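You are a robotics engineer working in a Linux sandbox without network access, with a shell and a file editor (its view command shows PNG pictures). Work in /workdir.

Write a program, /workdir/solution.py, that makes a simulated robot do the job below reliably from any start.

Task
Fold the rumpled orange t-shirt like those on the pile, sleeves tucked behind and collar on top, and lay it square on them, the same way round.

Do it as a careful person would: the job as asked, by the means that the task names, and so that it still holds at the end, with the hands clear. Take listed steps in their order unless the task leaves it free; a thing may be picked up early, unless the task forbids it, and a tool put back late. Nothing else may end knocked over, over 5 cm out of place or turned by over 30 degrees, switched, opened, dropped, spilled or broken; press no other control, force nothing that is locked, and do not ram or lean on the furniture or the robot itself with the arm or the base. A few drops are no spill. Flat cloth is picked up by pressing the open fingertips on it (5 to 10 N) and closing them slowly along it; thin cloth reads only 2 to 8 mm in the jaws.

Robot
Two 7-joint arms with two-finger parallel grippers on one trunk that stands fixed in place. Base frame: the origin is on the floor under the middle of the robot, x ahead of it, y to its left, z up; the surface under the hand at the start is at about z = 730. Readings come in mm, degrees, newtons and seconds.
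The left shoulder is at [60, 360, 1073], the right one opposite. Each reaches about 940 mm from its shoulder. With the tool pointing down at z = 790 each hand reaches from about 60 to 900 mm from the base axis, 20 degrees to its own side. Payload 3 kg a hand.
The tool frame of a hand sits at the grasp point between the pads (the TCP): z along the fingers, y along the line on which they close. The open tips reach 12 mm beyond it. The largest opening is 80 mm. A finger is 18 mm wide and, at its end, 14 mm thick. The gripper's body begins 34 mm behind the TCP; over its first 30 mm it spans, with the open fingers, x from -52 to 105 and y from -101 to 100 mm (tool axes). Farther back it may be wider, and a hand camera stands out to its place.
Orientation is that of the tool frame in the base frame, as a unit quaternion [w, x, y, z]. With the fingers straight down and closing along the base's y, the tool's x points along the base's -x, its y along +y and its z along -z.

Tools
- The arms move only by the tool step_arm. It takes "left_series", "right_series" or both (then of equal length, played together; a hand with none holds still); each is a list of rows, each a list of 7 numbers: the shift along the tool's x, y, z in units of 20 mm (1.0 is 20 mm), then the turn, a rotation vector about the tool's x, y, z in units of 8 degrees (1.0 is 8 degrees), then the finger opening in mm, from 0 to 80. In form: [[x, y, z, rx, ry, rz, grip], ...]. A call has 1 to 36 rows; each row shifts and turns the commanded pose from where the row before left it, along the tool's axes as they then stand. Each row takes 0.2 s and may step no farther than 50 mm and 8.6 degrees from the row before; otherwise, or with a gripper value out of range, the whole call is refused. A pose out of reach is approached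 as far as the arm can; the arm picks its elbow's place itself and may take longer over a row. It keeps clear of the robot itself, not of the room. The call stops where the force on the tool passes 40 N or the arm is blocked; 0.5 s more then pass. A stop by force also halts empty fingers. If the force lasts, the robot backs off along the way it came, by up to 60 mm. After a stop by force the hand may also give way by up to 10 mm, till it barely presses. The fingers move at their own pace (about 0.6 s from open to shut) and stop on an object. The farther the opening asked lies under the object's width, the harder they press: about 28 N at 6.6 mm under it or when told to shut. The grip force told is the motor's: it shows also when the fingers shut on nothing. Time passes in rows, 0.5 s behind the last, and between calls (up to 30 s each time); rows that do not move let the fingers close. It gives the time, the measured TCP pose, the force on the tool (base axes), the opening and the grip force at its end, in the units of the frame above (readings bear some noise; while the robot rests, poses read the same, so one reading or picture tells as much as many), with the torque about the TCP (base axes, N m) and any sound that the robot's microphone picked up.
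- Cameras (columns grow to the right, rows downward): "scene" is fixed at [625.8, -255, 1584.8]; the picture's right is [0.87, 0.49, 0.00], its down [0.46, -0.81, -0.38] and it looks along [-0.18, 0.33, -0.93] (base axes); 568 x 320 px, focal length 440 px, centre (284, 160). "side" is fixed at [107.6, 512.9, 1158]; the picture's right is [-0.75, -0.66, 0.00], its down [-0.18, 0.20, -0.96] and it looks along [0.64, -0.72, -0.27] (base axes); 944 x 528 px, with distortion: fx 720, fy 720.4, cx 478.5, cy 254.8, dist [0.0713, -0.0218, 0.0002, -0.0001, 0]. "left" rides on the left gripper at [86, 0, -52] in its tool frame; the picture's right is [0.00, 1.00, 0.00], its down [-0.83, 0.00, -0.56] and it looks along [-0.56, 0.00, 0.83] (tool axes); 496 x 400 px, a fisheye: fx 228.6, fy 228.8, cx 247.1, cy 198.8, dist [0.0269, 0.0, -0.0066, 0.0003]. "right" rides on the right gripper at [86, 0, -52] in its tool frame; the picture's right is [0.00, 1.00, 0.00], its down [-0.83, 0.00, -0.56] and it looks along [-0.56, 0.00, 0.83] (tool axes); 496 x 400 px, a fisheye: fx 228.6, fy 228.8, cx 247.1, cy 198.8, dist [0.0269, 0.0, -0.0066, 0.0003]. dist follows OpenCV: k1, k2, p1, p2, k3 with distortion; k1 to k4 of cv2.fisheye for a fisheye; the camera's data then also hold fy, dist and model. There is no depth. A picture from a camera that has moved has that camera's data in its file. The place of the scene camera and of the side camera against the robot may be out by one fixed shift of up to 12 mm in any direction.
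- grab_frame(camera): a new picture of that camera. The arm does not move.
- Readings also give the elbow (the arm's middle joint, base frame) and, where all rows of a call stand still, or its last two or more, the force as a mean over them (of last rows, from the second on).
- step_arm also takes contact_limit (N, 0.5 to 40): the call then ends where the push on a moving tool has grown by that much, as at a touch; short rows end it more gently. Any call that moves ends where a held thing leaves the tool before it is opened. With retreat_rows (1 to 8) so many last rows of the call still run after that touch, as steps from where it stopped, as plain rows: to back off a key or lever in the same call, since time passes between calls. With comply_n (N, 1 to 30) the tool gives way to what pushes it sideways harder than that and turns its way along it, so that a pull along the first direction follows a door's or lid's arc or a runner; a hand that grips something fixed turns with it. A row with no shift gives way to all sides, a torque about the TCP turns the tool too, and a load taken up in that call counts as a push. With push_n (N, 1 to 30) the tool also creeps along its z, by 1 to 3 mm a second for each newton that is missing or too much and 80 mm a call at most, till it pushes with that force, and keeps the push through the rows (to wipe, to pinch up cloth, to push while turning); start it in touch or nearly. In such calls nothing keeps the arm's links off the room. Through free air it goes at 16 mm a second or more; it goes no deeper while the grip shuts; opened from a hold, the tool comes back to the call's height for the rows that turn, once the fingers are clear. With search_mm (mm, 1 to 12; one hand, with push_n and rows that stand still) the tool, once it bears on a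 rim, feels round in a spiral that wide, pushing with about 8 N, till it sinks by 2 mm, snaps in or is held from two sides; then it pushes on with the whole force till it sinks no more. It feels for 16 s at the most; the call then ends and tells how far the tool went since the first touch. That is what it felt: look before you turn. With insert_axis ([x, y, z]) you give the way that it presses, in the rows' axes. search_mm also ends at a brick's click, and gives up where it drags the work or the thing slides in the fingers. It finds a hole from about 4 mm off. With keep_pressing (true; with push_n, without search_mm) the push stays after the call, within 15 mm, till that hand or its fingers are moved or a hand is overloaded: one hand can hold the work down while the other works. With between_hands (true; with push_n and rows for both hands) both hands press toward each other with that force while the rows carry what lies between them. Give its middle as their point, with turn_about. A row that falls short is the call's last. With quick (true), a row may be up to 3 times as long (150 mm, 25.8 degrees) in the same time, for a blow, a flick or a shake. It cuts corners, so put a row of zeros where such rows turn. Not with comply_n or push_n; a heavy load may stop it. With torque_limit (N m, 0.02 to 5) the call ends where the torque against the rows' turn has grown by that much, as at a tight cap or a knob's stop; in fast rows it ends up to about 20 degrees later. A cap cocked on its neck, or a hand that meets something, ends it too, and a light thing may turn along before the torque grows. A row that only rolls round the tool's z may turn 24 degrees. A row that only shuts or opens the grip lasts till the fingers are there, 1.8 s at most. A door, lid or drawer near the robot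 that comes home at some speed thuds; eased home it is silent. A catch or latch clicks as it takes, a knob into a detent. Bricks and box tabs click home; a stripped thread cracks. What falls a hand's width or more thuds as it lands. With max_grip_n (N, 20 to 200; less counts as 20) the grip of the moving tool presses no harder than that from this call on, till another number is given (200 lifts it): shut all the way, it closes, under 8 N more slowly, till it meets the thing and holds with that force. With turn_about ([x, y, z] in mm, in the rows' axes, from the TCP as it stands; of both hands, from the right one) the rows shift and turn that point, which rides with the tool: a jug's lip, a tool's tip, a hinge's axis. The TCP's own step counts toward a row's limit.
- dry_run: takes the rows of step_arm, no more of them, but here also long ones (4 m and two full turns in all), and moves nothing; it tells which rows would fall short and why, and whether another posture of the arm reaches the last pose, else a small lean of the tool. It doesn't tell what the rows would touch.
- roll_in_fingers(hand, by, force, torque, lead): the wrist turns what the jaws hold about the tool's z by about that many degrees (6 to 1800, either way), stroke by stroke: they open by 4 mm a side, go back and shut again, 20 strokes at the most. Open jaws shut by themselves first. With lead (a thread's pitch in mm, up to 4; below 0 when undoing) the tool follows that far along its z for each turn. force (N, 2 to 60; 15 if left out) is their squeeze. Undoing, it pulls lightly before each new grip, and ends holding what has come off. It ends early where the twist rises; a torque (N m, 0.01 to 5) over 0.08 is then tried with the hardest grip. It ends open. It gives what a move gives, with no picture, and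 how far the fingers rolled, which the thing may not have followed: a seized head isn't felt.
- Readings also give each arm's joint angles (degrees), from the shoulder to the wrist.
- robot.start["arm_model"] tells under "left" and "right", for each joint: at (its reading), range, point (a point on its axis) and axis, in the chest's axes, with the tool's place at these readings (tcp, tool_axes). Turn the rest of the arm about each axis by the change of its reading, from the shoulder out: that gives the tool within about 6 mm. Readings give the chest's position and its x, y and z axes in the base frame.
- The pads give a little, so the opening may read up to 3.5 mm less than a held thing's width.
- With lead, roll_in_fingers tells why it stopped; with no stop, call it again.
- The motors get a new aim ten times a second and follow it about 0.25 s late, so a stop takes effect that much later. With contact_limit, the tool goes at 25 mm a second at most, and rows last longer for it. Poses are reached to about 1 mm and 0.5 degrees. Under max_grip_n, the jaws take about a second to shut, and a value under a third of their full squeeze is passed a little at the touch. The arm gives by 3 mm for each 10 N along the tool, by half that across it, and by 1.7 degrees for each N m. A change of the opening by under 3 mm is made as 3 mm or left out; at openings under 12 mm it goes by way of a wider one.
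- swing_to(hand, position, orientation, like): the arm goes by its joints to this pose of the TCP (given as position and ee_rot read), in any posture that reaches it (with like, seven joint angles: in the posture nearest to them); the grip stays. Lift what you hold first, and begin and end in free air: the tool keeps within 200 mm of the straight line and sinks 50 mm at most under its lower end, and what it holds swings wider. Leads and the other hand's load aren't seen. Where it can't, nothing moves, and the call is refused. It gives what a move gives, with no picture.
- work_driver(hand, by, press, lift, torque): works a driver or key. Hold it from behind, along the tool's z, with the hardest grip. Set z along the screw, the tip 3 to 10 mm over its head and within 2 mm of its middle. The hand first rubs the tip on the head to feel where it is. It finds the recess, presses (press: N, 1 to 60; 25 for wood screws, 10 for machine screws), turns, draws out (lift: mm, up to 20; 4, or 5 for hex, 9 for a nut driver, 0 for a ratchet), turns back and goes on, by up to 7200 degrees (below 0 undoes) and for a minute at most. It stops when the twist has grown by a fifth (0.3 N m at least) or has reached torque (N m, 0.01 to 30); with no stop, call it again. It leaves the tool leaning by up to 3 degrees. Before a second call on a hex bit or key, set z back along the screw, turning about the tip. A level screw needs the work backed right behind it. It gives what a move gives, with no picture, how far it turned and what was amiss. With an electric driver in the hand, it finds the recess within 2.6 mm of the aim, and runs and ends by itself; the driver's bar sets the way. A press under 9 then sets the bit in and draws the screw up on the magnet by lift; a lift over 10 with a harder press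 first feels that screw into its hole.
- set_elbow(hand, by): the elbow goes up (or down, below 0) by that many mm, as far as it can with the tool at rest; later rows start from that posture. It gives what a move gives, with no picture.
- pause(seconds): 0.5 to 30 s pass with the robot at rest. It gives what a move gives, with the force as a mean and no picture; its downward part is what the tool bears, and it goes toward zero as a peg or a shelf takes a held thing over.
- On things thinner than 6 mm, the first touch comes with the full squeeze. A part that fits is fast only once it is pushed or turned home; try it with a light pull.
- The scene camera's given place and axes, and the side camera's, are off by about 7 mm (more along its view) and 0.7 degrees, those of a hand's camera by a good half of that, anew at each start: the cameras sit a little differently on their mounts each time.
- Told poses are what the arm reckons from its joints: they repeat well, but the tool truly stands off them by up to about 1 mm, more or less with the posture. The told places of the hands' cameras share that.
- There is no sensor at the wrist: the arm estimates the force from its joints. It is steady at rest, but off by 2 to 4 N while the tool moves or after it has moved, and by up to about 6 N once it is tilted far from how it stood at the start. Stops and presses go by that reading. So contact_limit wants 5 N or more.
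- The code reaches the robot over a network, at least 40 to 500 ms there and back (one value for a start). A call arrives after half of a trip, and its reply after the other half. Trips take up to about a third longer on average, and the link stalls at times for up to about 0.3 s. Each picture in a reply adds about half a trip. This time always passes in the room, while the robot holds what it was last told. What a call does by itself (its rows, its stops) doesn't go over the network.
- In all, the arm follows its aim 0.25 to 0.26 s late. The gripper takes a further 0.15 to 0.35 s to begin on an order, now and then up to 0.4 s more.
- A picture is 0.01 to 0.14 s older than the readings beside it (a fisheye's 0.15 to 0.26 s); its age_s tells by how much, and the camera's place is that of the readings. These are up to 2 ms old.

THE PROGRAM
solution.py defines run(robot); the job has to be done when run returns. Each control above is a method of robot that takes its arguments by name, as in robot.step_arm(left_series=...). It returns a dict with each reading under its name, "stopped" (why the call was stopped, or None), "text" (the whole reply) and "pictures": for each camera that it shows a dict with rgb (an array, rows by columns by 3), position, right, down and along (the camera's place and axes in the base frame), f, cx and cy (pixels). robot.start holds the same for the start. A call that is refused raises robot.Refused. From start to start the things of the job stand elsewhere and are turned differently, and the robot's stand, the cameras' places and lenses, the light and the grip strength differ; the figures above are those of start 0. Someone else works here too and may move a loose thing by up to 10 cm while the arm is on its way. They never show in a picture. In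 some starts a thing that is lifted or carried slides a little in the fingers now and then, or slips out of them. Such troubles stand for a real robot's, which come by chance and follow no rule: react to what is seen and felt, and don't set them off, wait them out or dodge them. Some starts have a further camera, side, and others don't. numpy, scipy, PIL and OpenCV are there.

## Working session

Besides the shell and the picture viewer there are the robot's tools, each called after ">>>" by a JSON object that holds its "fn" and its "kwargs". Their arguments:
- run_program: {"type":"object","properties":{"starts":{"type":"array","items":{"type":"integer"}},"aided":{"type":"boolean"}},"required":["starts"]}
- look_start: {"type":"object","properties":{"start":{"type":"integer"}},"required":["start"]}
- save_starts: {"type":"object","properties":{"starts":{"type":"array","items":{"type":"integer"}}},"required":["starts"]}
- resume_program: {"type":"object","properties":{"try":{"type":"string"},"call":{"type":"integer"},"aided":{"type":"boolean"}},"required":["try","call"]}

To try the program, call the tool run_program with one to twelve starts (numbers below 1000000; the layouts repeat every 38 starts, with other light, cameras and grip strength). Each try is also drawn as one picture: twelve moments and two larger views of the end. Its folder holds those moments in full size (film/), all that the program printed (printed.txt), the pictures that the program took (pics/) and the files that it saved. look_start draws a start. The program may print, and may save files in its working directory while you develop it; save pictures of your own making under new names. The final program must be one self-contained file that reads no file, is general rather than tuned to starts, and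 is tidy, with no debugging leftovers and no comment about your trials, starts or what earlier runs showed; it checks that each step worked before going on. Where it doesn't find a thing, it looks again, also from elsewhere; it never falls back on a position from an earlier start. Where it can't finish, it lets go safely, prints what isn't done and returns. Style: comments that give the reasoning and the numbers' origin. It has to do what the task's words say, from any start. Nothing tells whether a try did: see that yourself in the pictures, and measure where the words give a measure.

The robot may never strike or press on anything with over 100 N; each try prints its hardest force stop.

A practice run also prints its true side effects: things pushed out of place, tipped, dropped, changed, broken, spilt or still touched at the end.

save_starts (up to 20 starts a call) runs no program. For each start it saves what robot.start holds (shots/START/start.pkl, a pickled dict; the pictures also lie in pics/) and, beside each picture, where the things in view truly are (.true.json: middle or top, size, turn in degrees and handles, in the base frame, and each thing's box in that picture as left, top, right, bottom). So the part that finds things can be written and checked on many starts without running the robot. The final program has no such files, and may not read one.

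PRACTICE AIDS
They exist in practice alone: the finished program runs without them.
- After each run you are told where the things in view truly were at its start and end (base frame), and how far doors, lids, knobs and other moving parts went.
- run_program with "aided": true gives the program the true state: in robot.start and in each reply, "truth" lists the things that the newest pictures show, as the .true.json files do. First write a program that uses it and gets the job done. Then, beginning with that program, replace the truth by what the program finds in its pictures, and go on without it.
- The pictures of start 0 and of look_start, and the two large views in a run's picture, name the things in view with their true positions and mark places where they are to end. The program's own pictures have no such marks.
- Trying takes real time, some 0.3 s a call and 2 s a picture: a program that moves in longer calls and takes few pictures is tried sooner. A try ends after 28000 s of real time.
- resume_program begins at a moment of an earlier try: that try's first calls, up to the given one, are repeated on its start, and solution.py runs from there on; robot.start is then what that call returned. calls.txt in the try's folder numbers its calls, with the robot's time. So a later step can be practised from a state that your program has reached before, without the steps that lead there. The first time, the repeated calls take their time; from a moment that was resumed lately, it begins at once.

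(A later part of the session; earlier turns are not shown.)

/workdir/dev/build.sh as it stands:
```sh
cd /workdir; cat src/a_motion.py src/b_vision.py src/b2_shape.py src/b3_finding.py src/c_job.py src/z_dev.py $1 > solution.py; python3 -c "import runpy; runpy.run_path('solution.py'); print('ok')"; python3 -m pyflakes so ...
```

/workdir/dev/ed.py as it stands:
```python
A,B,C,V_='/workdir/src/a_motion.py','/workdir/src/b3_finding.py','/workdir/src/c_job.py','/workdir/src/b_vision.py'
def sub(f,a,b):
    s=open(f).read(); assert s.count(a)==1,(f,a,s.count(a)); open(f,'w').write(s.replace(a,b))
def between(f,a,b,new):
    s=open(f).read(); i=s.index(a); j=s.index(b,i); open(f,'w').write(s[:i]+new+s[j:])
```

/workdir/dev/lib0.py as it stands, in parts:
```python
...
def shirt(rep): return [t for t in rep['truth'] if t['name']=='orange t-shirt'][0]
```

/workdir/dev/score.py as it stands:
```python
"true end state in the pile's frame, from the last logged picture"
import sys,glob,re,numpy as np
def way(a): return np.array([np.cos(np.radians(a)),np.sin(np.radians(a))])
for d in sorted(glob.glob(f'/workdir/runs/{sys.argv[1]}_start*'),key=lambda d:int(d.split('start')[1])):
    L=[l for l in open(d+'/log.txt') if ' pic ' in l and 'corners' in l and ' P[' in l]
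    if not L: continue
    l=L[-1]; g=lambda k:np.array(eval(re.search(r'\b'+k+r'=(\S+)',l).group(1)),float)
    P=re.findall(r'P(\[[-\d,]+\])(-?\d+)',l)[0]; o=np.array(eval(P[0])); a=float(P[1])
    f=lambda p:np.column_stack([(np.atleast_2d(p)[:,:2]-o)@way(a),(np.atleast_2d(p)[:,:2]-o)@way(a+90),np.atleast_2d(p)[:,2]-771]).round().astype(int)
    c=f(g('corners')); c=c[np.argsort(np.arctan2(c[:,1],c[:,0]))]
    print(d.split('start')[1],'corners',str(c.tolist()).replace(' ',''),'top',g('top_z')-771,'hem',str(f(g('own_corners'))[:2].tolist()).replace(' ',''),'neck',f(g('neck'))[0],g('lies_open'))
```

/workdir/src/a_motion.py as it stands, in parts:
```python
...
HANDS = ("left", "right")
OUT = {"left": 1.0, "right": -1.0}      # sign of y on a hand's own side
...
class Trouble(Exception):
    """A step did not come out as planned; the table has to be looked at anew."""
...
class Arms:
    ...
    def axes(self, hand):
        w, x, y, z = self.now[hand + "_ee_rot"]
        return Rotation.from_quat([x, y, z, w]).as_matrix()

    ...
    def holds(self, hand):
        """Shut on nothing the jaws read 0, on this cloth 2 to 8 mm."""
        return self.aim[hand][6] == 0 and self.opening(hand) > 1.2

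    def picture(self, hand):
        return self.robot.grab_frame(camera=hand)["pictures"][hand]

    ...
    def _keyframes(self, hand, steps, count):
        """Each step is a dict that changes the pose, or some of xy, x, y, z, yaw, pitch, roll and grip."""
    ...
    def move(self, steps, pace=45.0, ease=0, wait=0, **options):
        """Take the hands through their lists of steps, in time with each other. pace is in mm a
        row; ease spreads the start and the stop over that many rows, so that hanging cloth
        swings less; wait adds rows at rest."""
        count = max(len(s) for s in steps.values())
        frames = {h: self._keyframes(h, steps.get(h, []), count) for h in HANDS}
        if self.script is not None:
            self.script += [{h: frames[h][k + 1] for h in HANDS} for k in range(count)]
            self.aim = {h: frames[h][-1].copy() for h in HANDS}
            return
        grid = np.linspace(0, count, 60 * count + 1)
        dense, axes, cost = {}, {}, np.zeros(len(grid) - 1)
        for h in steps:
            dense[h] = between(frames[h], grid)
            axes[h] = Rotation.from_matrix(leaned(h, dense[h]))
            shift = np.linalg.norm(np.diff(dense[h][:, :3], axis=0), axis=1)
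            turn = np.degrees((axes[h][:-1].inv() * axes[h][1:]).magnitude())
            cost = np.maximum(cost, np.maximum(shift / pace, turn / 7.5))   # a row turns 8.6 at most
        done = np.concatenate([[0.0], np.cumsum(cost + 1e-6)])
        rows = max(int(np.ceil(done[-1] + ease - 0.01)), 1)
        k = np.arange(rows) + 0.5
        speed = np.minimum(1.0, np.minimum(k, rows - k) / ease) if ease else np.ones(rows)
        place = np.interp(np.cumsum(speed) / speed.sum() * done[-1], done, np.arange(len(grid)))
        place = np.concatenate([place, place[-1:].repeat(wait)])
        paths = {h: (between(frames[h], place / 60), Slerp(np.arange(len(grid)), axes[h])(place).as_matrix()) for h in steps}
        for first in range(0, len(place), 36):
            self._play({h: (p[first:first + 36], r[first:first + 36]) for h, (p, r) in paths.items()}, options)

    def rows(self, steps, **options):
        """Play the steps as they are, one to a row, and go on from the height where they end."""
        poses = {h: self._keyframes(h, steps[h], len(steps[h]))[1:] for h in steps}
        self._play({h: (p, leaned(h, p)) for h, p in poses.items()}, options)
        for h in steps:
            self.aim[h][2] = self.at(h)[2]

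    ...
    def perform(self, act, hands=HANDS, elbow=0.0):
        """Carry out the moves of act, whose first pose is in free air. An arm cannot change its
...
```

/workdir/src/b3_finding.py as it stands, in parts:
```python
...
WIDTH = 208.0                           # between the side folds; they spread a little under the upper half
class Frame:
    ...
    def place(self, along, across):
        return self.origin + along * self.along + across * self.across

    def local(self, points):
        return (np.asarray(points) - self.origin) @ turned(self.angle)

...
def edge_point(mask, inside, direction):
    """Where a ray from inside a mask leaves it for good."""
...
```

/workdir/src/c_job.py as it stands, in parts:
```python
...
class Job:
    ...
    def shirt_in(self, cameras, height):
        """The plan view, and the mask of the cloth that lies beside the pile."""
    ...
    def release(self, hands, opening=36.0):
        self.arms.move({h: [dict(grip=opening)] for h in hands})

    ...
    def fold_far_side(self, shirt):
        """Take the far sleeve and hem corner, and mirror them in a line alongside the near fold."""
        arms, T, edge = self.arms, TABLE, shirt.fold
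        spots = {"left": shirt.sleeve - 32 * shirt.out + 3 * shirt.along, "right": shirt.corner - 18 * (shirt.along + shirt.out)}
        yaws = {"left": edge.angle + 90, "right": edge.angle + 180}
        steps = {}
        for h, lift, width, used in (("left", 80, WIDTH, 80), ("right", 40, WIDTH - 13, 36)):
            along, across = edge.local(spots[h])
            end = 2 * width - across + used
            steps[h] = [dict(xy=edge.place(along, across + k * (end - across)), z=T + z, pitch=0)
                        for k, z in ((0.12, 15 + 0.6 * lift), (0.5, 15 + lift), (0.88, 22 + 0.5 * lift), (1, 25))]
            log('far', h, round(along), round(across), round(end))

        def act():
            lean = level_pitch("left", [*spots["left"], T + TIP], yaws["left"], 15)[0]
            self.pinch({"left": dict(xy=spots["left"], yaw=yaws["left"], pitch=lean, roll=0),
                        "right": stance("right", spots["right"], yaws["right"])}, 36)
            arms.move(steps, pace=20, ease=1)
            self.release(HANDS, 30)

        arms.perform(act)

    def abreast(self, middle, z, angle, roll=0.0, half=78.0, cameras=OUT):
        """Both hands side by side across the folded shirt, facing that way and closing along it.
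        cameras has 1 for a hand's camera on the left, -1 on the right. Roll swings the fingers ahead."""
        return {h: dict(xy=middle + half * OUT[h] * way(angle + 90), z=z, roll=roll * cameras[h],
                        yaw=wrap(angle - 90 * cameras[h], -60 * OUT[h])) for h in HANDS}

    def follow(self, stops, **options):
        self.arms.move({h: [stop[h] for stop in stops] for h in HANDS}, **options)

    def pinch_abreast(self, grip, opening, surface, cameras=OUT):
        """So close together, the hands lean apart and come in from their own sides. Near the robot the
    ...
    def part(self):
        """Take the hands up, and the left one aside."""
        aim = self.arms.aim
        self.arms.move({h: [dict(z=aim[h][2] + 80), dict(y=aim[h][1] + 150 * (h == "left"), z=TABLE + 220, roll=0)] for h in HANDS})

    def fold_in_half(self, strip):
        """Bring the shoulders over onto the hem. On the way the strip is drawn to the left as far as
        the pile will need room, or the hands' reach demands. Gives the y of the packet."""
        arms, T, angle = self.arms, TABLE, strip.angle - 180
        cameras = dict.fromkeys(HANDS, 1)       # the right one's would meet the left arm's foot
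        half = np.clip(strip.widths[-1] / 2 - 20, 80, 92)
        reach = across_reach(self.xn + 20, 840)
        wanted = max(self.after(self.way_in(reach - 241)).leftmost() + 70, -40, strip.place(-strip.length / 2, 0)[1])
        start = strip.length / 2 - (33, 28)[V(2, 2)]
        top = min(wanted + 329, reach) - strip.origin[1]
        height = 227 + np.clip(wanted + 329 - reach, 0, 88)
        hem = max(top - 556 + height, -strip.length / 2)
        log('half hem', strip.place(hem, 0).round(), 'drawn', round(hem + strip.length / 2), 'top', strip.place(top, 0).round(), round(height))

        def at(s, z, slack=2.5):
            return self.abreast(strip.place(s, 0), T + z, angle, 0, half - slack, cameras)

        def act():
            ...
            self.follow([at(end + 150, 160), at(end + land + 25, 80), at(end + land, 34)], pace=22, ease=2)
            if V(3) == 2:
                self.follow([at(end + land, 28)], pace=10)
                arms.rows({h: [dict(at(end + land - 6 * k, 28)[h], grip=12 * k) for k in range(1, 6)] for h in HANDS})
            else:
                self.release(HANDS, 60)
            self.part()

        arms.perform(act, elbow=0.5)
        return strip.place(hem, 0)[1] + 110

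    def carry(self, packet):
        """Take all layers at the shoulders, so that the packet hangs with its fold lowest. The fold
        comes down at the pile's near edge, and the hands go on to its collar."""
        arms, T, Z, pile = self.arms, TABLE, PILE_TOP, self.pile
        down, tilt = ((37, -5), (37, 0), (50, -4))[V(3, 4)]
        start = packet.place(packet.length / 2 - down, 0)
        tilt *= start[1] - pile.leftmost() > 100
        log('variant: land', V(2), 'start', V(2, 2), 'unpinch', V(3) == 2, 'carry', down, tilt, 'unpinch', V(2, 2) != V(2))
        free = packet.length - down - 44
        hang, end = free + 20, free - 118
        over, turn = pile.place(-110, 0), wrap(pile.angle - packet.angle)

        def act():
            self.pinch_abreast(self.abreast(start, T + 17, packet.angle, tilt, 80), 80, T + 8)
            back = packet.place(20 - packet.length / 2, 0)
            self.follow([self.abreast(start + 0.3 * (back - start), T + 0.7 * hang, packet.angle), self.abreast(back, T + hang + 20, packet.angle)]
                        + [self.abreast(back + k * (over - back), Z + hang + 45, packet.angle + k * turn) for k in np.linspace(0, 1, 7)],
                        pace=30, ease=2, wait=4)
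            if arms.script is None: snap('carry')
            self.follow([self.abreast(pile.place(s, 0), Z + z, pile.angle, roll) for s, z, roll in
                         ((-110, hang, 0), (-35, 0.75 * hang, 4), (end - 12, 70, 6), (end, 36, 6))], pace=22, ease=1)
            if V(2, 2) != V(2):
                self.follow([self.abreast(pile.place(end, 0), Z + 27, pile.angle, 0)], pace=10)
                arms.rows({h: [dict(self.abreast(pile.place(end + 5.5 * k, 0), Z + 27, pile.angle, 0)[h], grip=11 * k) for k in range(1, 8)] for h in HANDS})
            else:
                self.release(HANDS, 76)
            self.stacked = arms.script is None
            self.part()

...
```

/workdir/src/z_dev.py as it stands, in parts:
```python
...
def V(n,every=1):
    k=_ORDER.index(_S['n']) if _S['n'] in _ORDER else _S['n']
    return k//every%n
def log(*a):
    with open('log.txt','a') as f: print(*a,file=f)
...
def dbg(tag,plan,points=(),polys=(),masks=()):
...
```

```bash
cd /workdir && cat > /tmp/e.py <<'E'
from ed import *
sub(A,'''        poses = {h: self._keyframes(h, steps[h], len(steps[h]))[1:] for h in steps}
''','''        if self.script is not None:
            return self.move({h: steps[h][-1:] for h in steps})
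        poses = {h: self._keyframes(h, steps[h], len(steps[h]))[1:] for h in steps}
''')
# far sleeve
sub(C,'shirt.sleeve - 32 * shirt.out + 3 * shirt.along','shirt.sleeve - (32, 20, 20)[V(3, 4)] * shirt.out + 3 * shirt.along')
sub(C,'''            self.release(HANDS, 30)

''','''            self.release(HANDS, 30)
            if V(3, 4) == 2:
                along = edge.local(spots["left"])[0]
                arms.move({"left": [dict(z=T + 75, grip=36), dict(xy=edge.place(along, WIDTH + 15)), dict(z=T + 36), dict(xy=edge.place(along, 70), z=T + 30)],
                           "right": [dict(z=T + 75)]}, pace=20)

''')
between(C,'        start = strip.length / 2 - (33, 28)','        top = min(wanted','''        depth = {h: strip.length / 2 + 22 - strip.local(edge_point(strip.mask, strip.place(120, -half * OUT[h]), strip.along))[0] + (0, 8)[V(2, 2)] for h in HANDS}
        mean = np.mean(list(depth.values()))
        start = strip.length / 2 - mean
        log('variant far', V(3, 4), 'depth', depth, 'land', V(2), 'release', V(3))
''')
between(C,'        def at(s, z, slack=2.5):','        arms.perform(act, elbow=0.5)\n        return strip','''        def at(s, z, face=0, slack=2.5):
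            """face is 1 while the shoulders lie as they did and -1 once they are turned over."""
            return {h: self.abreast(strip.place(s - face * (depth[h] - mean), 0), T + z, angle, 0, half - slack, cameras)[h] for h in HANDS}

        def act():
            self.pinch_abreast(at(start, 17, 1, 0), 46, T + 4, cameras)
            self.follow([at(start + 0.35 * (top - start), 0.65 * height, 1), at(top, height), at(hem + 195, 180)], pace=25, ease=2)
            end = hem
            if arms.script is None:
                plan, mask = self.shirt_in([arms.picture(h) for h in HANDS], 6)
                end = strip.local(edge_point(mask, strip.place(hem + 120, 0), -strip.along))[0]
                dbg('hem', plan, [strip.place(end, 0)], masks=[mask])
                log('half seen', round(end - hem))
                if abs(end - hem) > 90:
                    raise Trouble("the hem is not where it was drawn to")
            land = end + mean + (-6, 6)[V(2)]
            self.follow([at(end + 150, 160), at(land + 25, 80, -1), at(land, 34, -1)], pace=22, ease=2)
            if V(3) == 1:
                self.follow([at(land, 28, -1)], pace=10)
                arms.rows({h: [dict(at(land - 6 * k, 28, -1)[h], grip=12 * k) for k in range(1, 6)] for h in HANDS})
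            elif V(3) == 2:
                self.release(HANDS, 80)
                self.follow([at(land - 75, 42, -1)], pace=15)
            else:
                self.release(HANDS, 60)
            self.part()

''')
sub(C,'down, tilt = ((37, -5), (37, 0), (50, -4))[V(3, 4)]','down, tilt = ((37, -5), (37, 0), (48, -4), (37, -5))[V(4)]')
sub(C,"""log('variant: land', V(2), 'start', V(2, 2), 'unpinch', V(3) == 2, 'carry', down, tilt, 'unpinch', V(2, 2) != V(2))""","""log('variant carry', down, tilt, 'unpinch', V(2, 3))""")
sub(C,'if V(2, 2) != V(2):','if V(2, 3):')
sub(C,'hang, end = free + 20, free - 118','hang, end = free + 20, free - 100')
sub(C,'over, turn = pile.place(-110, 0)','over, turn = pile.place(-92, 0)')
sub(C,'((-110, hang, 0), (-35, 0.75 * hang, 4)','((-92, hang, 0), (-17, 0.75 * hang, 4)')
E
PYTHONPATH=dev python3 /tmp/e.py && sh dev/build.sh && python3 dev/fake3.py 2>&1 | tail -5; cat dev/fake3.py | head -60
```

```text
ok
return 0 0 0.0
route 0 []
stack along -220 31 across -40 208 print [([-83.0, 79.0], 1.7)]
faults ["it reaches past the pile's edges", "its print is not where the pile's was"]

"offline smoke test: an ideal robot, shown the pictures of an earlier try"
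import sys,pickle,runpy,numpy as np,os,glob
from scipy.spatial.transform import Rotation as R
d='/workdir/runs/017_start0/'; os.makedirs('/tmp/f',exist_ok=True); os.chdir('/tmp/f'); open('log.txt','w')
L=lambda k:pickle.load(open(glob.glob(d+k+'*.pkl')[0],'rb'))
M=lambda k:pickle.load(open(glob.glob('/workdir/runs/016_start0/'+k+'*.pkl')[0],'rb'))
pics=L('d01')+M('d03')+M('d04')+M('d05')+M('d06')+M('d08')+M('d08')+M('d08')+M('d08')
class Robot:
    class Refused(Exception): pass
    def __init__(s): s.start=pickle.load(open(f'/workdir/shots/0/start.pkl','rb')); s.s=dict(s.start,stopped=None,text='',t=0)
    def step_arm(s,**k):
        for h in('left','right'):
            if h+'_series' not in k: continue
            w,x,y,z=s.s[h+'_ee_rot']; r=R.from_quat([x,y,z,w]); p=np.array(s.s[h+'_position']); assert len(k[h+'_series'])<=36
            for row in k[h+'_series']: p=p+r.apply(np.array(row[:3])*20); r=r*R.from_rotvec(np.array(row[3:6])*8,degrees=True)
            x,y,z,w=r.as_quat(); s.s.update({h+'_position':p,h+'_ee_rot':[w,x,y,z],h+'_grip_width':row[6] or 4})
        return dict(s.s)
    def swing_to(s,hand,position,orientation,like): s.s.update({hand+'_position':position,hand+'_ee_rot':orientation}); return dict(s.s)
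    def dry_run(s,**k): assert all(len(v)<=36 for v in k.values()); return dict(text='')
    def grab_frame(s,camera): return dict(pictures={camera:(pics.pop(0) if pics else L('d12')[0]) if camera in('left','right') else s.start['pictures'][camera]})
g=runpy.run_path('/workdir/solution.py'); G=g['run'].__globals__; G.update(g); J=G['Job']; F=G['Frame']
O=G['OpenShirt']; _i=O.__init__
def init(s,*a): _i(s,*a); s.half_folded=True
O.__init__=init
J.locate_pile=lambda s,spot:setattr(s,'pile',F(spot,s.pile.angle))
J.stack_outline=lambda s,spot:F(spot,s.pile.angle)
_f=J.fold_in_half
def fh(s,strip):
    e=G['edge_point']; G['edge_point']=lambda m,p,d:p+120*d
    try: return _f(s,strip)
    finally: G['edge_point']=e
J.fold_in_half=fh
_F=G['Folded'].__init__
def fi(s,p,m,a):
    _F(s,p,m,a)
    if a<0: s.length=235
G['Folded'].__init__=fi
g['run'](Robot())
print(*[l[:200] for l in open('log.txt') if not l.startswith('#')],sep='')
```

```bash
cd /workdir && cat > /tmp/e.py <<'E'
from ed import *
between(C,'        for _ in range(2):\n            low =','    def release(self','''        for _ in range(3):
            low = {h: z + 1 + (opening / 2 + 7) * abs(arms.axes(h)[2, 1]) + 9 * abs(arms.axes(h)[2, 0]) for h in down}
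            arms.move({h: [dict(z=low[h])] for h in down}, pace=10, ease=1)
            if arms.script is not None:
                return
            try:
                arms.rows({h: [{}, {}, dict(grip=0), {}] for h in down}, push_n=7.0)
            except Trouble:
                # Fingertips that scrape the bare table can trip the force stop; they close without pressing then.
                arms.rows({h: [dict(grip=0), {}] for h in down})
            log('pinched', {h: arms.opening(h) for h in down})
            down = {h: down[h] for h in down if not arms.holds(h)}
            if not down:
                return
            opening = min(opening + 16, 80)
            arms.move({h: [dict(z=z + 24), dict(down[h], grip=opening)] for h in down}, wait=2)
        raise Trouble("a pinch caught nothing")

''')
E
PYTHONPATH=dev python3 /tmp/e.py && sh dev/build.sh && python3 dev/fake3.py 2>&1 | grep -iE "error|trouble|variant|Traceback"
```

```text
ok
variant far 0 depth {'left': np.float64(26.983220680145564), 'right': np.float64(26.983220680145592)} land 0 release 0
variant carry 37 -5 unpinch 0
```

>>> {"fn": "run_program", "kwargs": {"starts": [0,1,2,6,7,10,11,13,21,26,28,35], "aided": true}}

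```text
start 0: the program ran to its end; ended at 43 s after 19 calls; force stops 1, the hardest at 40 N; side effects: none; picture: runs/021_start0/film.png
truly, at the start (base frame, mm): orange t-shirt middle [641.0, -54.0, 756.0], its own corners (two of the hem, then the upper outer ends) [[585.0, -73.0, 736.0], [614.0, -28.0, 732.0], [649.0, -88.0, 731.0], [650.0, 91.0, 737.0]], the middle of its top edge [684.0, -19.0, 732.0], 20% lying open; folded orange t-shirt middle [686.0, -355.0, 761.0], turned -89.0 degrees; folded orange t-shirt middle [684.0, -363.0, 740.0], turned -92.0 degrees
truly, at the end (base frame, mm): orange t-shirt middle [548.0, 9.0, 767.0], its own corners (two of the hem, then the upper outer ends) [[534.0, -5.0, 742.0], [572.0, 20.0, 732.0], [635.0, 34.0, 731.0], [551.0, 47.0, 816.0]], the middle of its top edge [590.0, 39.0, 776.0], 16% lying open
Setback: a move fell short: stopped in row 17 (left hand): the force on the tool passed its limit a
Not done: the shirt does not lie folded on the pile.

start 1: the program ran to its end; ended at 318 s after 136 calls; force stops 0; side effects: none; picture: runs/021_start1/film.png
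truly, at the start (base frame, mm): orange t-shirt middle [646.0, -4.0, 756.0], its own corners (two of the hem, then the upper outer ends) [[600.0, -43.0, 736.0], [611.0, 10.0, 732.0], [665.0, -33.0, 731.0], [600.0, 134.0, 737.0]], the middle of its top edge [672.0, 44.0, 732.0], 20% lying open; folded orange t-shirt middle [703.0, -377.0, 761.0], turned -59.0 degrees; folded orange t-shirt middle [706.0, -384.0, 740.0], turned -62.0 degrees
truly, at the end (base frame, mm): orange t-shirt middle [706.0, -366.0, 784.0], its own corners (two of the hem, then the upper outer ends) [[757.0, -251.0, 783.0], [831.0, -371.0, 784.0], [696.0, -338.0, 777.0], [644.0, -295.0, 784.0]], the middle of its top edge [770.0, -329.0, 796.0], 29% lying open; folded orange t-shirt middle [704.0, -367.0, 761.0], turned -59.0 degrees; folded orange t-shirt middle [706.0, -372.0, 740.0], turned -61.0 degrees
The shirt lies folded on the pile.

start 2: the program ran to its end; ended at 337 s after 153 calls; force stops 0; side effects: none; picture: runs/021_start2/film.png
truly, at the start (base frame, mm): orange t-shirt middle [684.0, 121.0, 756.0], its own corners (two of the hem, then the upper outer ends) [[643.0, 77.0, 736.0], [648.0, 130.0, 732.0], [706.0, 94.0, 731.0], [621.0, 253.0, 737.0]], the middle of its top edge [704.0, 172.0, 732.0], 20% lying open; folded orange t-shirt middle [668.0, -204.0, 761.0], turned -118.0 degrees; folded orange t-shirt middle [662.0, -206.0, 740.0], turned -121.0 degrees
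truly, at the end (base frame, mm): orange t-shirt middle [661.0, -169.0, 788.0], its own corners (two of the hem, then the upper outer ends) [[758.0, -143.0, 784.0], [706.0, -221.0, 778.0], [710.0, -155.0, 808.0], [711.0, -103.0, 780.0]], the middle of its top edge [732.0, -211.0, 773.0], 24% lying open; folded orange t-shirt middle [675.0, -189.0, 761.0], turned -113.0 degrees; folded orange t-shirt middle [677.0, -188.0, 740.0], turned -113.0 degrees
The shirt lies folded on the pile.

start 6: the program ran to its end; ended at 275 s after 112 calls; force stops 0; side effects: none; picture: runs/021_start6/film.png
truly, at the start (base frame, mm): orange t-shirt middle [441.0, -205.0, 756.0], its own corners (two of the hem, then the upper outer ends) [[393.0, -241.0, 736.0], [407.0, -189.0, 732.0], [458.0, -235.0, 731.0], [403.0, -63.0, 737.0]], the middle of its top edge [470.0, -158.0, 732.0], 21% lying open; folded orange t-shirt middle [484.0, -540.0, 761.0], turned -80.0 degrees; folded orange t-shirt middle [486.0, -541.0, 740.0], turned -83.0 degrees
truly, at the end (base frame, mm): orange t-shirt middle [370.0, 39.0, 737.0], its own corners (two of the hem, then the upper outer ends) [[271.0, -213.0, 734.0], [412.0, -184.0, 732.0], [585.0, 111.0, 732.0], [374.0, 163.0, 751.0]], the middle of its top edge [342.0, 246.0, 732.0], 66% lying open; folded orange t-shirt middle [484.0, -540.0, 761.0], turned -80.0 degrees; folded orange t-shirt middle [486.0, -541.0, 740.0], turned -83.0 degrees
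Setback: the shirt does not come to lie smooth
Not done: the shirt does not lie folded on the pile.

start 7: the program ran to its end; ended at 317 s after 124 calls; force stops 0; side effects: none; picture: runs/021_start7/film.png
truly, at the start (base frame, mm): orange t-shirt middle [606.0, -45.0, 756.0], its own corners (two of the hem, then the upper outer ends) [[546.0, -48.0, 736.0], [587.0, -13.0, 732.0], [603.0, -80.0, 731.0], [654.0, 93.0, 737.0]], the middle of its top edge [656.0, -23.0, 732.0], 20% lying open; folded orange t-shirt middle [614.0, -321.0, 761.0], turned -121.0 degrees; folded orange t-shirt middle [609.0, -323.0, 740.0], turned -123.0 degrees
truly, at the end (base frame, mm): orange t-shirt middle [569.0, 135.0, 736.0], its own corners (two of the hem, then the upper outer ends) [[448.0, -119.0, 739.0], [708.0, -101.0, 732.0], [795.0, 285.0, 736.0], [562.0, 239.0, 739.0]], the middle of its top edge [519.0, 348.0, 734.0], 78% lying open
Setback: the shirt does not come to lie smooth
Not done: the shirt does not lie folded on the pile.

start 10: the program ran to its end; ended at 368 s after 167 calls; force stops 1, the hardest at 40 N; side effects: none; picture: runs/021_start10/film.png
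truly, at the start (base frame, mm): orange t-shirt middle [430.0, 43.0, 756.0], its own corners (two of the hem, then the upper outer ends) [[376.0, 18.0, 736.0], [400.0, 66.0, 732.0], [441.0, 10.0, 731.0], [422.0, 189.0, 737.0]], the middle of its top edge [468.0, 83.0, 732.0], 21% lying open; folded orange t-shirt middle [381.0, -311.0, 761.0], turned -93.0 degrees; wash basket middle [745.0, 560.0, 795.0], turned -90.0 degrees; folded orange t-shirt middle [378.0, -322.0, 740.0], turned -96.0 degrees
truly, at the end (base frame, mm): orange t-shirt middle [443.0, 344.0, 766.0], its own corners (two of the hem, then the upper outer ends) [[480.0, 324.0, 811.0], [516.0, 413.0, 754.0], [397.0, 325.0, 782.0], [459.0, 367.0, 788.0]], the middle of its top edge [376.0, 344.0, 785.0], 14% lying open; folded orange t-shirt middle [392.0, -305.0, 761.0], turned -88.0 degrees; folded orange t-shirt middle [393.0, -310.0, 740.0], turned -90.0 degrees
Setback: a move fell short: out of reach
Not done: the shirt does not lie folded on the pile.

start 11: the program ran to its end; ended at 316 s after 146 calls; force stops 0; side effects: none; picture: runs/021_start11/film.png
truly, at the start (base frame, mm): orange t-shirt middle [741.0, 81.0, 756.0], its own corners (two of the hem, then the upper outer ends) [[696.0, 42.0, 736.0], [706.0, 94.0, 732.0], [761.0, 52.0, 731.0], [693.0, 219.0, 737.0]], the middle of its top edge [767.0, 130.0, 732.0], 20% lying open; folded orange t-shirt middle [801.0, -301.0, 761.0], turned -118.0 degrees; folded orange t-shirt middle [795.0, -303.0, 740.0], turned -121.0 degrees
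truly, at the end (base frame, mm): orange t-shirt middle [795.0, -287.0, 788.0], its own corners (two of the hem, then the upper outer ends) [[898.0, -288.0, 786.0], [856.0, -379.0, 777.0], [821.0, -332.0, 776.0], [845.0, -239.0, 782.0]], the middle of its top edge [834.0, -309.0, 815.0], 24% lying open; folded orange t-shirt middle [805.0, -290.0, 761.0], turned -114.0 degrees; folded orange t-shirt middle [806.0, -293.0, 740.0], turned -116.0 degrees
The shirt lies folded on the pile.

start 13: the program ran to its end; ended at 296 s after 139 calls; force stops 0; side effects: none; picture: runs/021_start13/film.png
truly, at the start (base frame, mm): orange t-shirt middle [615.0, -205.0, 756.0], its own corners (two of the hem, then the upper outer ends) [[558.0, -219.0, 736.0], [591.0, -177.0, 732.0], [620.0, -239.0, 731.0], [635.0, -60.0, 737.0]], the middle of its top edge [661.0, -173.0, 732.0], 20% lying open; folded orange t-shirt middle [650.0, -586.0, 761.0], turned -74.0 degrees; folded orange t-shirt middle [652.0, -588.0, 740.0], turned -77.0 degrees
truly, at the end (base frame, mm): orange t-shirt middle [637.0, -569.0, 786.0], its own corners (two of the hem, then the upper outer ends) [[728.0, -505.0, 786.0], [740.0, -614.0, 781.0], [640.0, -542.0, 791.0], [679.0, -516.0, 781.0]], the middle of its top edge [655.0, -569.0, 803.0], 26% lying open; folded orange t-shirt middle [654.0, -571.0, 761.0], turned -73.0 degrees; folded orange t-shirt middle [657.0, -569.0, 740.0], turned -76.0 degrees
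The shirt lies folded on the pile.

start 21: the program ran to its end; ended at 357 s after 143 calls; force stops 0; side effects: none; picture: runs/021_start21/film.png
truly, at the start (base frame, mm): orange t-shirt middle [683.0, 47.0, 756.0], its own corners (two of the hem, then the upper outer ends) [[631.0, 19.0, 736.0], [653.0, 68.0, 732.0], [697.0, 15.0, 731.0], [668.0, 193.0, 737.0]], the middle of its top edge [720.0, 90.0, 732.0], 20% lying open; folded orange t-shirt middle [760.0, -403.0, 761.0], turned -74.0 degrees; folded orange t-shirt middle [762.0, -405.0, 740.0], turned -77.0 degrees
truly, at the end (base frame, mm): orange t-shirt middle [750.0, -391.0, 786.0], its own corners (two of the hem, then the upper outer ends) [[832.0, -321.0, 786.0], [851.0, -419.0, 788.0], [777.0, -391.0, 777.0], [748.0, -334.0, 781.0]], the middle of its top edge [830.0, -369.0, 816.0], 27% lying open; folded orange t-shirt middle [758.0, -392.0, 761.0], turned -74.0 degrees; folded orange t-shirt middle [760.0, -392.0, 740.0], turned -76.0 degrees
The shirt lies folded on the pile.

start 26: the program ran to its end; ended at 190 s after 78 calls; force stops 0; side effects: none; picture: runs/021_start26/film.png
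truly, at the start (base frame, mm): orange t-shirt middle [557.0, 51.0, 756.0], its own corners (two of the hem, then the upper outer ends) [[499.0, 35.0, 736.0], [531.0, 79.0, 732.0], [562.0, 17.0, 731.0], [573.0, 197.0, 737.0]], the middle of its top edge [601.0, 85.0, 732.0], 20% lying open; folded orange t-shirt middle [479.0, -245.0, 761.0], turned -80.0 degrees; folded orange t-shirt middle [481.0, -246.0, 740.0], turned -83.0 degrees
truly, at the end (base frame, mm): orange t-shirt middle [390.0, 160.0, 737.0], its own corners (two of the hem, then the upper outer ends) [[448.0, -79.0, 750.0], [339.0, -90.0, 737.0], [435.0, 282.0, 738.0], [409.0, 274.0, 755.0]], the middle of its top edge [384.0, 378.0, 732.0], 54% lying open
Setback: a move fell short: stopped in row 3 (left hand): the arm was blocked (arm near the other a
Not done: the shirt does not lie folded on the pile.

start 28: the program ran to its end; ended at 264 s after 111 calls; force stops 0; side effects: none; picture: runs/021_start28/film.png
truly, at the start (base frame, mm): orange t-shirt middle [441.0, 58.0, 756.0], its own corners (two of the hem, then the upper outer ends) [[381.0, 55.0, 736.0], [422.0, 90.0, 732.0], [438.0, 23.0, 731.0], [490.0, 195.0, 737.0]], the middle of its top edge [491.0, 80.0, 732.0], 20% lying open; folded orange t-shirt middle [391.0, -209.0, 761.0], turned -102.0 degrees; folded orange t-shirt middle [388.0, -221.0, 740.0], turned -105.0 degrees
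truly, at the end (base frame, mm): orange t-shirt middle [380.0, 225.0, 740.0], its own corners (two of the hem, then the upper outer ends) [[375.0, -1.0, 732.0], [316.0, 12.0, 735.0], [382.0, 375.0, 737.0], [584.0, 269.0, 733.0]], the middle of its top edge [354.0, 415.0, 732.0], 59% lying open
Setback: the shirt does not lie open
Not done: the shirt does not lie folded on the pile.

start 35: the program ran to its end; ended at 275 s after 137 calls; force stops 0; side effects: none; picture: runs/021_start35/film.png
truly, at the start (base frame, mm): orange t-shirt middle [571.0, 76.0, 756.0], its own corners (two of the hem, then the upper outer ends) [[515.0, 55.0, 736.0], [544.0, 101.0, 732.0], [580.0, 42.0, 731.0], [576.0, 222.0, 737.0]], the middle of its top edge [613.0, 112.0, 732.0], 20% lying open; folded orange t-shirt middle [680.0, -269.0, 761.0], turned -110.0 degrees; folded orange t-shirt middle [676.0, -275.0, 740.0], turned -112.0 degrees
truly, at the end (base frame, mm): orange t-shirt middle [711.0, -268.0, 778.0], its own corners (two of the hem, then the upper outer ends) [[833.0, -235.0, 749.0], [788.0, -366.0, 774.0], [727.0, -227.0, 794.0], [740.0, -263.0, 776.0]], the middle of its top edge [823.0, -268.0, 788.0], 28% lying open; folded orange t-shirt middle [675.0, -308.0, 761.0], turned -112.0 degrees; folded orange t-shirt middle [688.0, -295.0, 740.0], turned -110.0 degrees
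The shirt lies folded on the pile.
```

```bash
cd /workdir && python3 dev/score.py 021; for s in 0 1 2 6 7 10 11 13 21 26 28 35; do echo "== $s"; grep -E '^(lie|folded|half|variant|pinched|stack|TROUBLE|diagonal|tail)' runs/021_start$s/log.txt | sed 's/np.float64//g; s/\(\.[0-9]\)[0-9]*/\1/g' | awk '/^pinched/{printf "%s ", substr($0,9); next} {print}' | tr -d "'" | sed 's/left: /L/g; s/right: /R/g' | cut -c1-210; done
```

```text
1 corners [[-79,-126,11],[117,-106,-4],[121,93,8],[-107,103,19]] top 50.0 hem [[105,72,12],[107,-69,13]] neck [76 -1 25] 0.29
2 corners [[-128,-90,14],[74,-88,13],[84,103,27],[-125,111,14]] top 52.0 hem [[58,75,13],[41,-17,7]] neck [61  2  2] 0.24
6 corners [[157,421,-34],[78,761,-32],[-118,872,-39],[-205,352,6]] top 16.0 hem [[15,503,-39],[-189,352,-7]] neck [ 99 705 -39] 0.67
7 corners [[-29,224,-39],[-129,533,-40],[-489,446,-24],[-252,54,-30]] top -8.0 hem [[-43,206,-39],[-179,123,-37]] neck [-406  509  -39] 0.76
10 corners [[161,733,-35],[115,564,-20],[34,728,-26],[4,561,-11]] top 75.0 hem [[110,626,40],[149,713,-17]] neck [  7 649  14] 0.14
11 corners [[-110,-92,14],[95,-105,11],[81,78,6],[-95,95,15]] top 79.0 hem [[84,40,15],[83,-61,6]] neck [34 -6 44] 0.24
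13 corners [[-117,-106,18],[92,-89,7],[89,83,12],[-119,110,7]] top 55.0 hem [[90,41,15],[70,-66,10]] neck [ 2  2 32] 0.26
21 corners [[-92,-121,16],[90,-96,23],[91,92,16],[-126,88,7]] top 51.0 hem [[91,48,15],[82,-52,17]] neck [76  2 45] 0.27
26 corners [[42,152,-29],[106,600,-35],[-84,635,-22],[-155,176,-28]] top -3.0 hem [[-2,169,-21],[-111,177,-34]] neck [ 15 630 -39] 0.54
28 corners [[77,252,-39],[34,552,-37],[-269,567,-31],[-204,192,-34]] top 3.0 hem [[-59,200,-39],[-119,201,-36]] neck [-166  603  -39] 0.59
35 corners [[-68,-78,13],[140,-51,6],[122,147,-30],[-103,124,-15]] top 46.0 hem [[119,127,-22],[126,-11,3]] neck [122  93  17] 0.28
== 0
{L3.6} TROUBLE a move fell short: stopped in row 17 (left hand): the force on the tool passed its limit at 40 N (the readings are from after the stop); the commanded pose is now the measured one [run, work, ope
== 1
{L3.6} tail [634. -68.] 397
{R3.4} diagonal 694 -140
{L6.3} lie 583 -82 up False length 503 wedge 98 hem 303 True fold [-98, -101, -107, -107, -106, -113, -122, -127] bow 6 span [ 91. 101. 117.] True
{L3.6, R3.8} lie 682 -89 up True length 495 wedge 101 hem 282 True fold [-113, -108, -107, -101, -96, -99, -100, -101] bow 6 span [109. 104.  91.] False
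{L3.4, R3.4} lie 650 -88 up False length 502 wedge 98 hem 278 True fold [-103, -99, -101, -96, -94, -96, -98, -101] bow 4 span [103.  95.  87.] True
{L3.8, R8.6} folded [587.  40.] 93.3 length 479 widths [214, 216, 214, 208, 204, 206, 204] widest 111 print []
variant far 0 depth {L(33.4), R(25.4)} land 1 release 1
half hem [588.  16.] drawn 215 top [569. 344.] 227
{L1.9, R3.6} half seen 6
folded [566. 130.] -82.1 length 243 widths [210, 222, 221, 214, 212, 212, 213] widest 116 print [[-50.0, -12.0]]
folded [566. 130.] -82.2 length 243 widths [208, 222, 222, 214, 212, 212, 214] widest 116 print [[-50.0, -13.0]]
variant carry 37 0 unpinch 0
{L8.4, R8.8} stack along -117 113 across -124 107 print []
stack along -116 113 across -123 105 print [([19.0, -20.0], 6.5)]
== 2
{L3.6} tail [634. 114.] 396
{R3.2} diagonal 711 -138
{L3.2} lie 518 -84 up False length 488 wedge 104 hem 290 True fold [-97, -102, -105, -108, -115, -122, -131, -140] bow 4 span [ 93.  99. 107.] True
{L3.2, R2.8} lie 660 -91 up True length 482 wedge 108 hem 262 True fold [-111, -104, -101, -102, -101, -100, -101, -102] bow 5 span [108. 102.  79.] False
{L6.8, R2.6} lie 600 -90 up False length 492 wedge 101 hem 262 True fold [-95, -96, -96, -99, -101, -101, -106, -108] bow 2 span [97. 95. 83.] True
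{L2.8, R3.6} folded [567. 122.] 88.7 length 474 widths [193, 197, 197, 201, 201, 199, 203] widest 106 print []
variant far 0 depth {L(40.2), R(38.2)} land 0 release 2
half hem [564. -15.] drawn 101 top [571. 314.] 227
{L2.2, R3.6} half seen -2
folded [560. 103.] -89.3 length 219 widths [197, 199, 199, 199, 201, 201, 201] widest 103 print [[-35.0, -16.0]]
folded [560. 103.] -89.8 length 221 widths [199, 197, 199, 199, 201, 201, 201] widest 104 print [[-37.0, -12.0]]
variant carry 48 -4 unpinch 0
{L10.4, R12.0} stack along -138 111 across -106 119 print [([5.0, -9.0], 13.5)]
stack along -135 111 across -105 121 print [([5.0, -4.0], 9.7)]
== 6
{L3.8} tail [424. -76.] 407
{R3.8} diagonal 576 -135
{L3.4} lie 627 -84 up False length 502 wedge 99 hem 309 True fold [-105, -108, -112, -118, -125, -131, -138, -148] bow 3 span [ 95. 100. 128.] False
{L3.4, R3.8} lie 654 -91 up True length 497 wedge 102 hem 270 True fold [-108, -107, -104, -105, -106, -105, -106, -107] bow 2 span [110. 101.  94.] False
{L3.4, R2.5} lie 547 -88 up False length 457 wedge 103 hem 341 False fold [-108, -108, -110, -109, -111, -112, -114, -116] bow 1 span [111. 103. 155.] False
{L4.3, R3.0} lie 459 -91 up True length 470 wedge 98 hem 265 False fold [-95, -88, -81, -74, -71, -72, -77, -86] bow 12 span [98. 73. 76.] False
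{L3.4, R6.1} lie 432 -95 up False length 452 wedge 99 hem 274 False fold [-100, -89, -79, -65, -67, -70, -70, -74] bow 14 span [108.  76.  83.] False
{L3.8, R4.5} lie 426 -92 up True length 457 wedge 97 hem 260 False fold [-104, -102, -88, -82, -86, -84, -83, -86] bow 9 span [107.  81.  84.] False
{L3.1, R3.6} lie 402 -94 up False length 448 wedge 104 hem 272 False fold [-98, -81, -59, -57, -59, -65, -74, -80] bow 21 span [96. 68. 78.] False
{L3.4, R3.3} TROUBLE the shirt does not come to lie smooth [run, work, fold_near_side]
== 7
{L6.0} tail [550.  -6.] 383
tail [564.  18.] 359
tail [518. -22.] 401
{R3.2} diagonal 693 -139
{L4.4} lie 530 -83 up False length 500 wedge 99 hem 311 True fold [-100, -103, -107, -109, -111, -117, -125, -129] bow 4 span [ 98. 104. 123.] False
{L4.0, R4.0} lie 639 -87 up True length 503 wedge 100 hem 288 True fold [-105, -106, -107, -106, -106, -105, -108, -111] bow 2 span [ 98. 102.  99.] False
{L3.2, R2.4} lie 524 -85 up False length 469 wedge 112 hem 334 False fold [-94, -97, -99, -99, -99, -100, -102, -105] bow 2 span [100.  93. 144.] False
{L3.6, R2.4} lie 500 -79 up True length 510 wedge 100 hem 316 True fold [-105, -107, -116, -119, -121, -125, -135, -161] bow 14 span [ 50. 103. 127.] False
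{L3.2, R2.4} lie 518 -82 up False length 466 wedge 110 hem 342 False fold [-58, -63, -60, -69, -71, -73, -79, -82] bow 4 span [ 54.  56. 145.] False
{L3.6, R2.8} lie 641 -80 up True length 501 wedge 99 hem 321 True fold [-98, -104, -109, -111, -111, -115, -122, -145] bow 12 span [ 86. 100. 123.] False
{L3.2, R2.4} lie 492 -92 up False length 475 wedge 144 hem 280 False fold [-94, -95, -92, -90, -81, -80, -78, -77] bow 3 span [107.  86.  97.] False
{L3.2, R2.4} TROUBLE the shirt does not come to lie smooth [run, work, fold_near_side]
== 10
{L4.0} tail [412. -38.] 389
tail [404.  16.] 338
tail [406. -22.] 377
{R5.7} diagonal 578 -142
{L2.9} lie 553 -86 up False length 491 wedge 94 hem 298 True fold [-105, -109, -112, -119, -123, -130, -136, -139] bow 2 span [ 99.  97. 124.] False
{L3.4, R4.2} lie 578 -90 up True length 480 wedge 98 hem 266 True fold [-95, -95, -94, -96, -96, -96, -99, -101] bow 2 span [96. 91. 86.] False
{L3.4, R2.5} lie 588 -86 up False length 499 wedge 98 hem 282 True fold [-98, -101, -103, -107, -110, -115, -117, -122] bow 1 span [103.  99. 106.] True
{L3.4, R3.6} folded [343.  68.] 90.2 length 479 widths [189, 203, 205, 207, 205, 207, 209] widest 107 print []
variant far 1 depth {L(31.5), R(39.5)} land 1 release 2
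half hem [343. 131.] drawn 302 top [342. 456.] 231
{L2.3, R8.4} half seen 17
folded [328. 259.] -92.0 length 231 widths [214, 205, 203, 201, 201, 205, 218] widest 116 print [[-41.0, -3.0]]
folded [328. 259.] -91.8 length 231 widths [213, 205, 204, 201, 201, 205, 218] widest 114 print [[-41.0, -3.0]]
variant carry 37 0 unpinch 1
{L8.4, R6.9} TROUBLE a move fell short: out of reach [run, work, carry, perform, act, follow, move, _play]
== 11
{L3.2} tail [678.  -2.] 400
{R3.6} diagonal 642 -137
{L3.2} lie 518 -84 up False length 486 wedge 101 hem 306 True fold [-93, -94, -99, -104, -109, -112, -125, -154] bow 17 span [ 84.  90. 126.] False
{L3.4, R3.6} lie 618 -90 up True length 480 wedge 103 hem 270 True fold [-101, -99, -96, -98, -100, -102, -104, -101] bow 3 span [103.  95.  90.] False
{L3.1, R4.1} lie 572 -89 up False length 492 wedge 100 hem 278 True fold [-99, -100, -100, -101, -103, -106, -106, -107] bow 1 span [107.  93.  93.] True
{L4.2, R2.4} folded [630. 111.] 89.3 length 468 widths [193, 193, 199, 203, 207, 205, 205] widest 107 print []
variant far 1 depth {L(35.1), R(39.1)} land 0 release 0
half hem [630.  90.] drawn 214 top [633. 331.] 315
{L2.7, R5.1} half seen 11
folded [629. 204.] -90.7 length 222 widths [177, 199, 203, 199, 197, 197, 201] widest 106 print []
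folded [629. 204.] -90.7 length 222 widths [177, 199, 203, 199, 197, 197, 201] widest 106 print [[-53.0, -4.0]]
variant carry 48 0 unpinch 0
{L8.2, R8.3} stack along -126 106 across -108 121 print []
stack along -123 106 across -108 117 print [([5.0, -6.0], 4.7)]
== 13
{L4.3} tail [508. -82.] 411
{R4.0} diagonal 576 -136
{L3.7} lie 584 -89 up False length 483 wedge 100 hem 298 True fold [-118, -121, -126, -130, -133, -136, -141, -146] bow 1 span [114. 119. 134.] False
{L3.4, R4.7} lie 590 -90 up True length 476 wedge 104 hem 282 True fold [-109, -107, -107, -109, -110, -110, -108, -108] bow 1 span [104. 104.  99.] False
{L3.1, R4.0} lie 538 -88 up False length 485 wedge 99 hem 278 True fold [-97, -93, -97, -101, -103, -107, -109, -113] bow 4 span [100.  94. 100.] True
{L3.4, R7.4} folded [471.   7.] 90.2 length 465 widths [195, 201, 205, 209, 205, 203, 211] widest 108 print []
variant far 1 depth {L(43.3), R(41.3)} land 1 release 1
half hem [471. -40.] drawn 185 top [470. 289.] 227
{L2.5, R7.1} half seen 23
folded [461.  87.] -85.5 length 211 widths [220, 216, 212, 211, 210, 212, 212] widest 111 print []
folded [462.  86.] -85.1 length 210 widths [220, 216, 211, 212, 210, 211, 214] widest 112 print []
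variant carry 37 -5 unpinch 0
{L11.8, R8.4} stack along -128 106 across -115 123 print []
stack along -128 108 across -116 122 print []
== 21
{L5.8} tail [570. -52.] 386
tail [548. -32.] 367
tail [536. -52.] 390
{R3.7} diagonal 598 -135
{L4.0} lie 543 -84 up False length 491 wedge 95 hem 304 True fold [-99, -100, -100, -101, -106, -115, -128, -145] bow 12 span [ 87.  94. 126.] False
{L3.6, R3.0} lie 655 -89 up True length 487 wedge 103 hem 272 True fold [-103, -99, -100, -101, -104, -106, -107, -106] bow 3 span [ 96. 101.  91.] False
{L3.2, R3.5} lie 620 -89 up False length 494 wedge 100 hem 280 True fold [-96, -95, -96, -97, -101, -102, -105, -108] bow 2 span [100.  93.  95.] True
{L4.6, R3.8} folded [577.   1.] 89.8 length 473 widths [199, 199, 203, 205, 203, 199, 203] widest 105 print []
variant far 2 depth {L(33.6), R(31.6)} land 0 release 2
half hem [577.  -7.] drawn 228 top [578. 322.] 227
{L1.8, R4.2} half seen 7
folded [567. 102.] -92.2 length 233 widths [217, 215, 215, 217, 215, 214, 213] widest 109 print [[-29.0, -8.0], [-33.0, -16.0]]
folded [567. 102.] -91.7 length 232 widths [217, 215, 215, 217, 217, 215, 215] widest 109 print [[-29.0, -8.0], [-33.0, -16.0]]
variant carry 37 -5 unpinch 0
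{L8.8, R11.4} stack along -128 129 across -124 113 print [([19.0, -15.0], 11.7)]
stack along -129 128 across -123 112 print [([18.0, -16.0], 11.8)]
== 26
{L5.6} tail [464.  22.] 408
{R4.8} diagonal 667 -139
{L6.0} lie 543 -83 up False length 493 wedge 99 hem 309 True fold [-98, -99, -103, -107, -109, -116, -122, -128] bow 3 span [ 89. 102. 120.] False
{L8.4, R3.2} lie 601 -85 up True length 502 wedge 99 hem 280 True fold [-87, -89, -92, -90, -90, -94, -100, -106] bow 5 span [74. 86. 89.] False
{L4.4, R3.6} lie 641 -87 up False length 498 wedge 99 hem 276 True fold [-95, -95, -96, -95, -96, -97, -99, -100] bow 1 span [100.  92.  93.] True
{L4.0, R3.6} folded [384. 144.] 94.0 length 483 widths [199, 201, 210, 204, 197, 194, 198] widest 109 print []
variant far 2 depth {L(35.4), R(32.4)} land 1 release 0
half hem [396. -40.] drawn 58 top [374. 289.] 227
TROUBLE a move fell short: stopped in row 3 (left hand): the arm was blocked (arm near the other arm); the commanded pose is now the measured one [run, work, fold_in_half, perform, act, pinch_abreast, move, _pl
== 28
{L5.5} tail [412.  60.] 401
{R4.4} diagonal 655 -136
{L4.0} lie 550 -80 up False length 498 wedge 97 hem 307 True fold [-101, -106, -113, -120, -128, -133, -154, -171] bow 10 span [ 81. 102. 124.] False
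{L3.6, R2.5} lie 579 -88 up True length 451 wedge 117 hem 316 False fold [-106, -106, -106, -108, -108, -109, -111, -111] bow 1 span [103. 101. 124.] False
{L2.7, R2.7} lie 492 -93 up False length 483 wedge 93 hem 248 True fold [-94, -86, -77, -67, -58, -64, -65, -63] bow 11 span [104.  74.  52.] False
{L4.4, R2.3} lie 458 -95 up True length 404 wedge 100 hem 335 False fold [-107, -97, -90, -83, -77, -73, -71, -66] bow 4 span [112.  86. 134.] False
{L3.4, R3.4} lie 370 -98 up False length 438 wedge 93 hem 264 False fold [-99, -93, -60, -26, -14, -18, -32, -46] bow 31 span [96. 59. 46.] False
{L3.4, R2.9} lie 457 -96 up True length 411 wedge 97 hem 280 False fold [-103, -90, -71, -52, -47, -34, -47, -58] bow 22 span [103.  70.  76.] False
{L3.8, R3.4} TROUBLE the shirt does not lie open [run, work, fold_near_side, __init__]
== 35
{L3.5} tail [532.  26.] 395
{R3.5} diagonal 640 -136
{L3.2} lie 549 -83 up False length 501 wedge 97 hem 316 True fold [-96, -99, -101, -101, -101, -110, -138, -159] bow 18 span [ 82.  89. 136.] False
{L3.5, R3.2} lie 663 -87 up True length 498 wedge 99 hem 286 True fold [-103, -102, -105, -102, -103, -104, -105, -108] bow 2 span [97. 98. 99.] False
{L3.5, R2.7} lie 633 -84 up False length 500 wedge 99 hem 280 True fold [-88, -89, -94, -95, -96, -99, -101, -107] bow 2 span [94. 87. 98.] True
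{L3.5, R2.2} folded [482. 138.] 95.2 length 481 widths [218, 213, 212, 210, 204, 202, 199] widest 110 print []
variant far 2 depth {L(41.7), R(37.7)} land 1 release 2
half hem [499. -38.] drawn 65 top [469. 290.] 227
{L2.4, R5.7} half seen 15
folded [476.  82.] -80.5 length 242 widths [215, 211, 210, 208, 208, 212, 213] widest 111 print [[-49.0, -17.0], [-43.0, -13.0]]
folded [477.  83.] -81.0 length 241 widths [215, 213, 210, 208, 210, 214, 212] widest 111 print [[-48.0, -17.0], [-42.0, -14.0]]
variant carry 37 -5 unpinch 1
{L7.8, R7.3} stack along -135 142 across -156 92 print [([30.0, -9.0], 5.8)]
stack along -136 138 across -156 89 print [([27.0, -9.0], 6.1)]
```

```bash
cd /workdir && python3 dev/sheet.py 021 1,2,10,11,13,21,35 'd\d\d_(strip|packet|end)' 5 200 0.9; ls runs/021_start1 | tr '\n' ' '
```

```text
calls.txt d01_heap.pkl d01_heap.png d02_tail.pkl d02_tail.png d03_diag.pkl d03_diag.png d04_lie.pkl d04_lie.png d05_lie.pkl d05_lie.png d06_lie.pkl d06_lie.png d07_strip.pkl d07_strip.png d09_hem.pkl d09_hem.png d10_packet.pkl d10_packet.png d12_packet.pkl d12_packet.png d15_end.pkl d15_end.png d17_end.pkl d17_end.png film film.png log.txt pics printed.txt s08_strip_side.jpg s11_packet_side.jpg s13_packet_side.jpg s14_carry_scene.jpg s14_carry_side.jpg s16_end_side.jpg s18_end_side.jpg solution.py 
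```

View /workdir/view/a.jpg

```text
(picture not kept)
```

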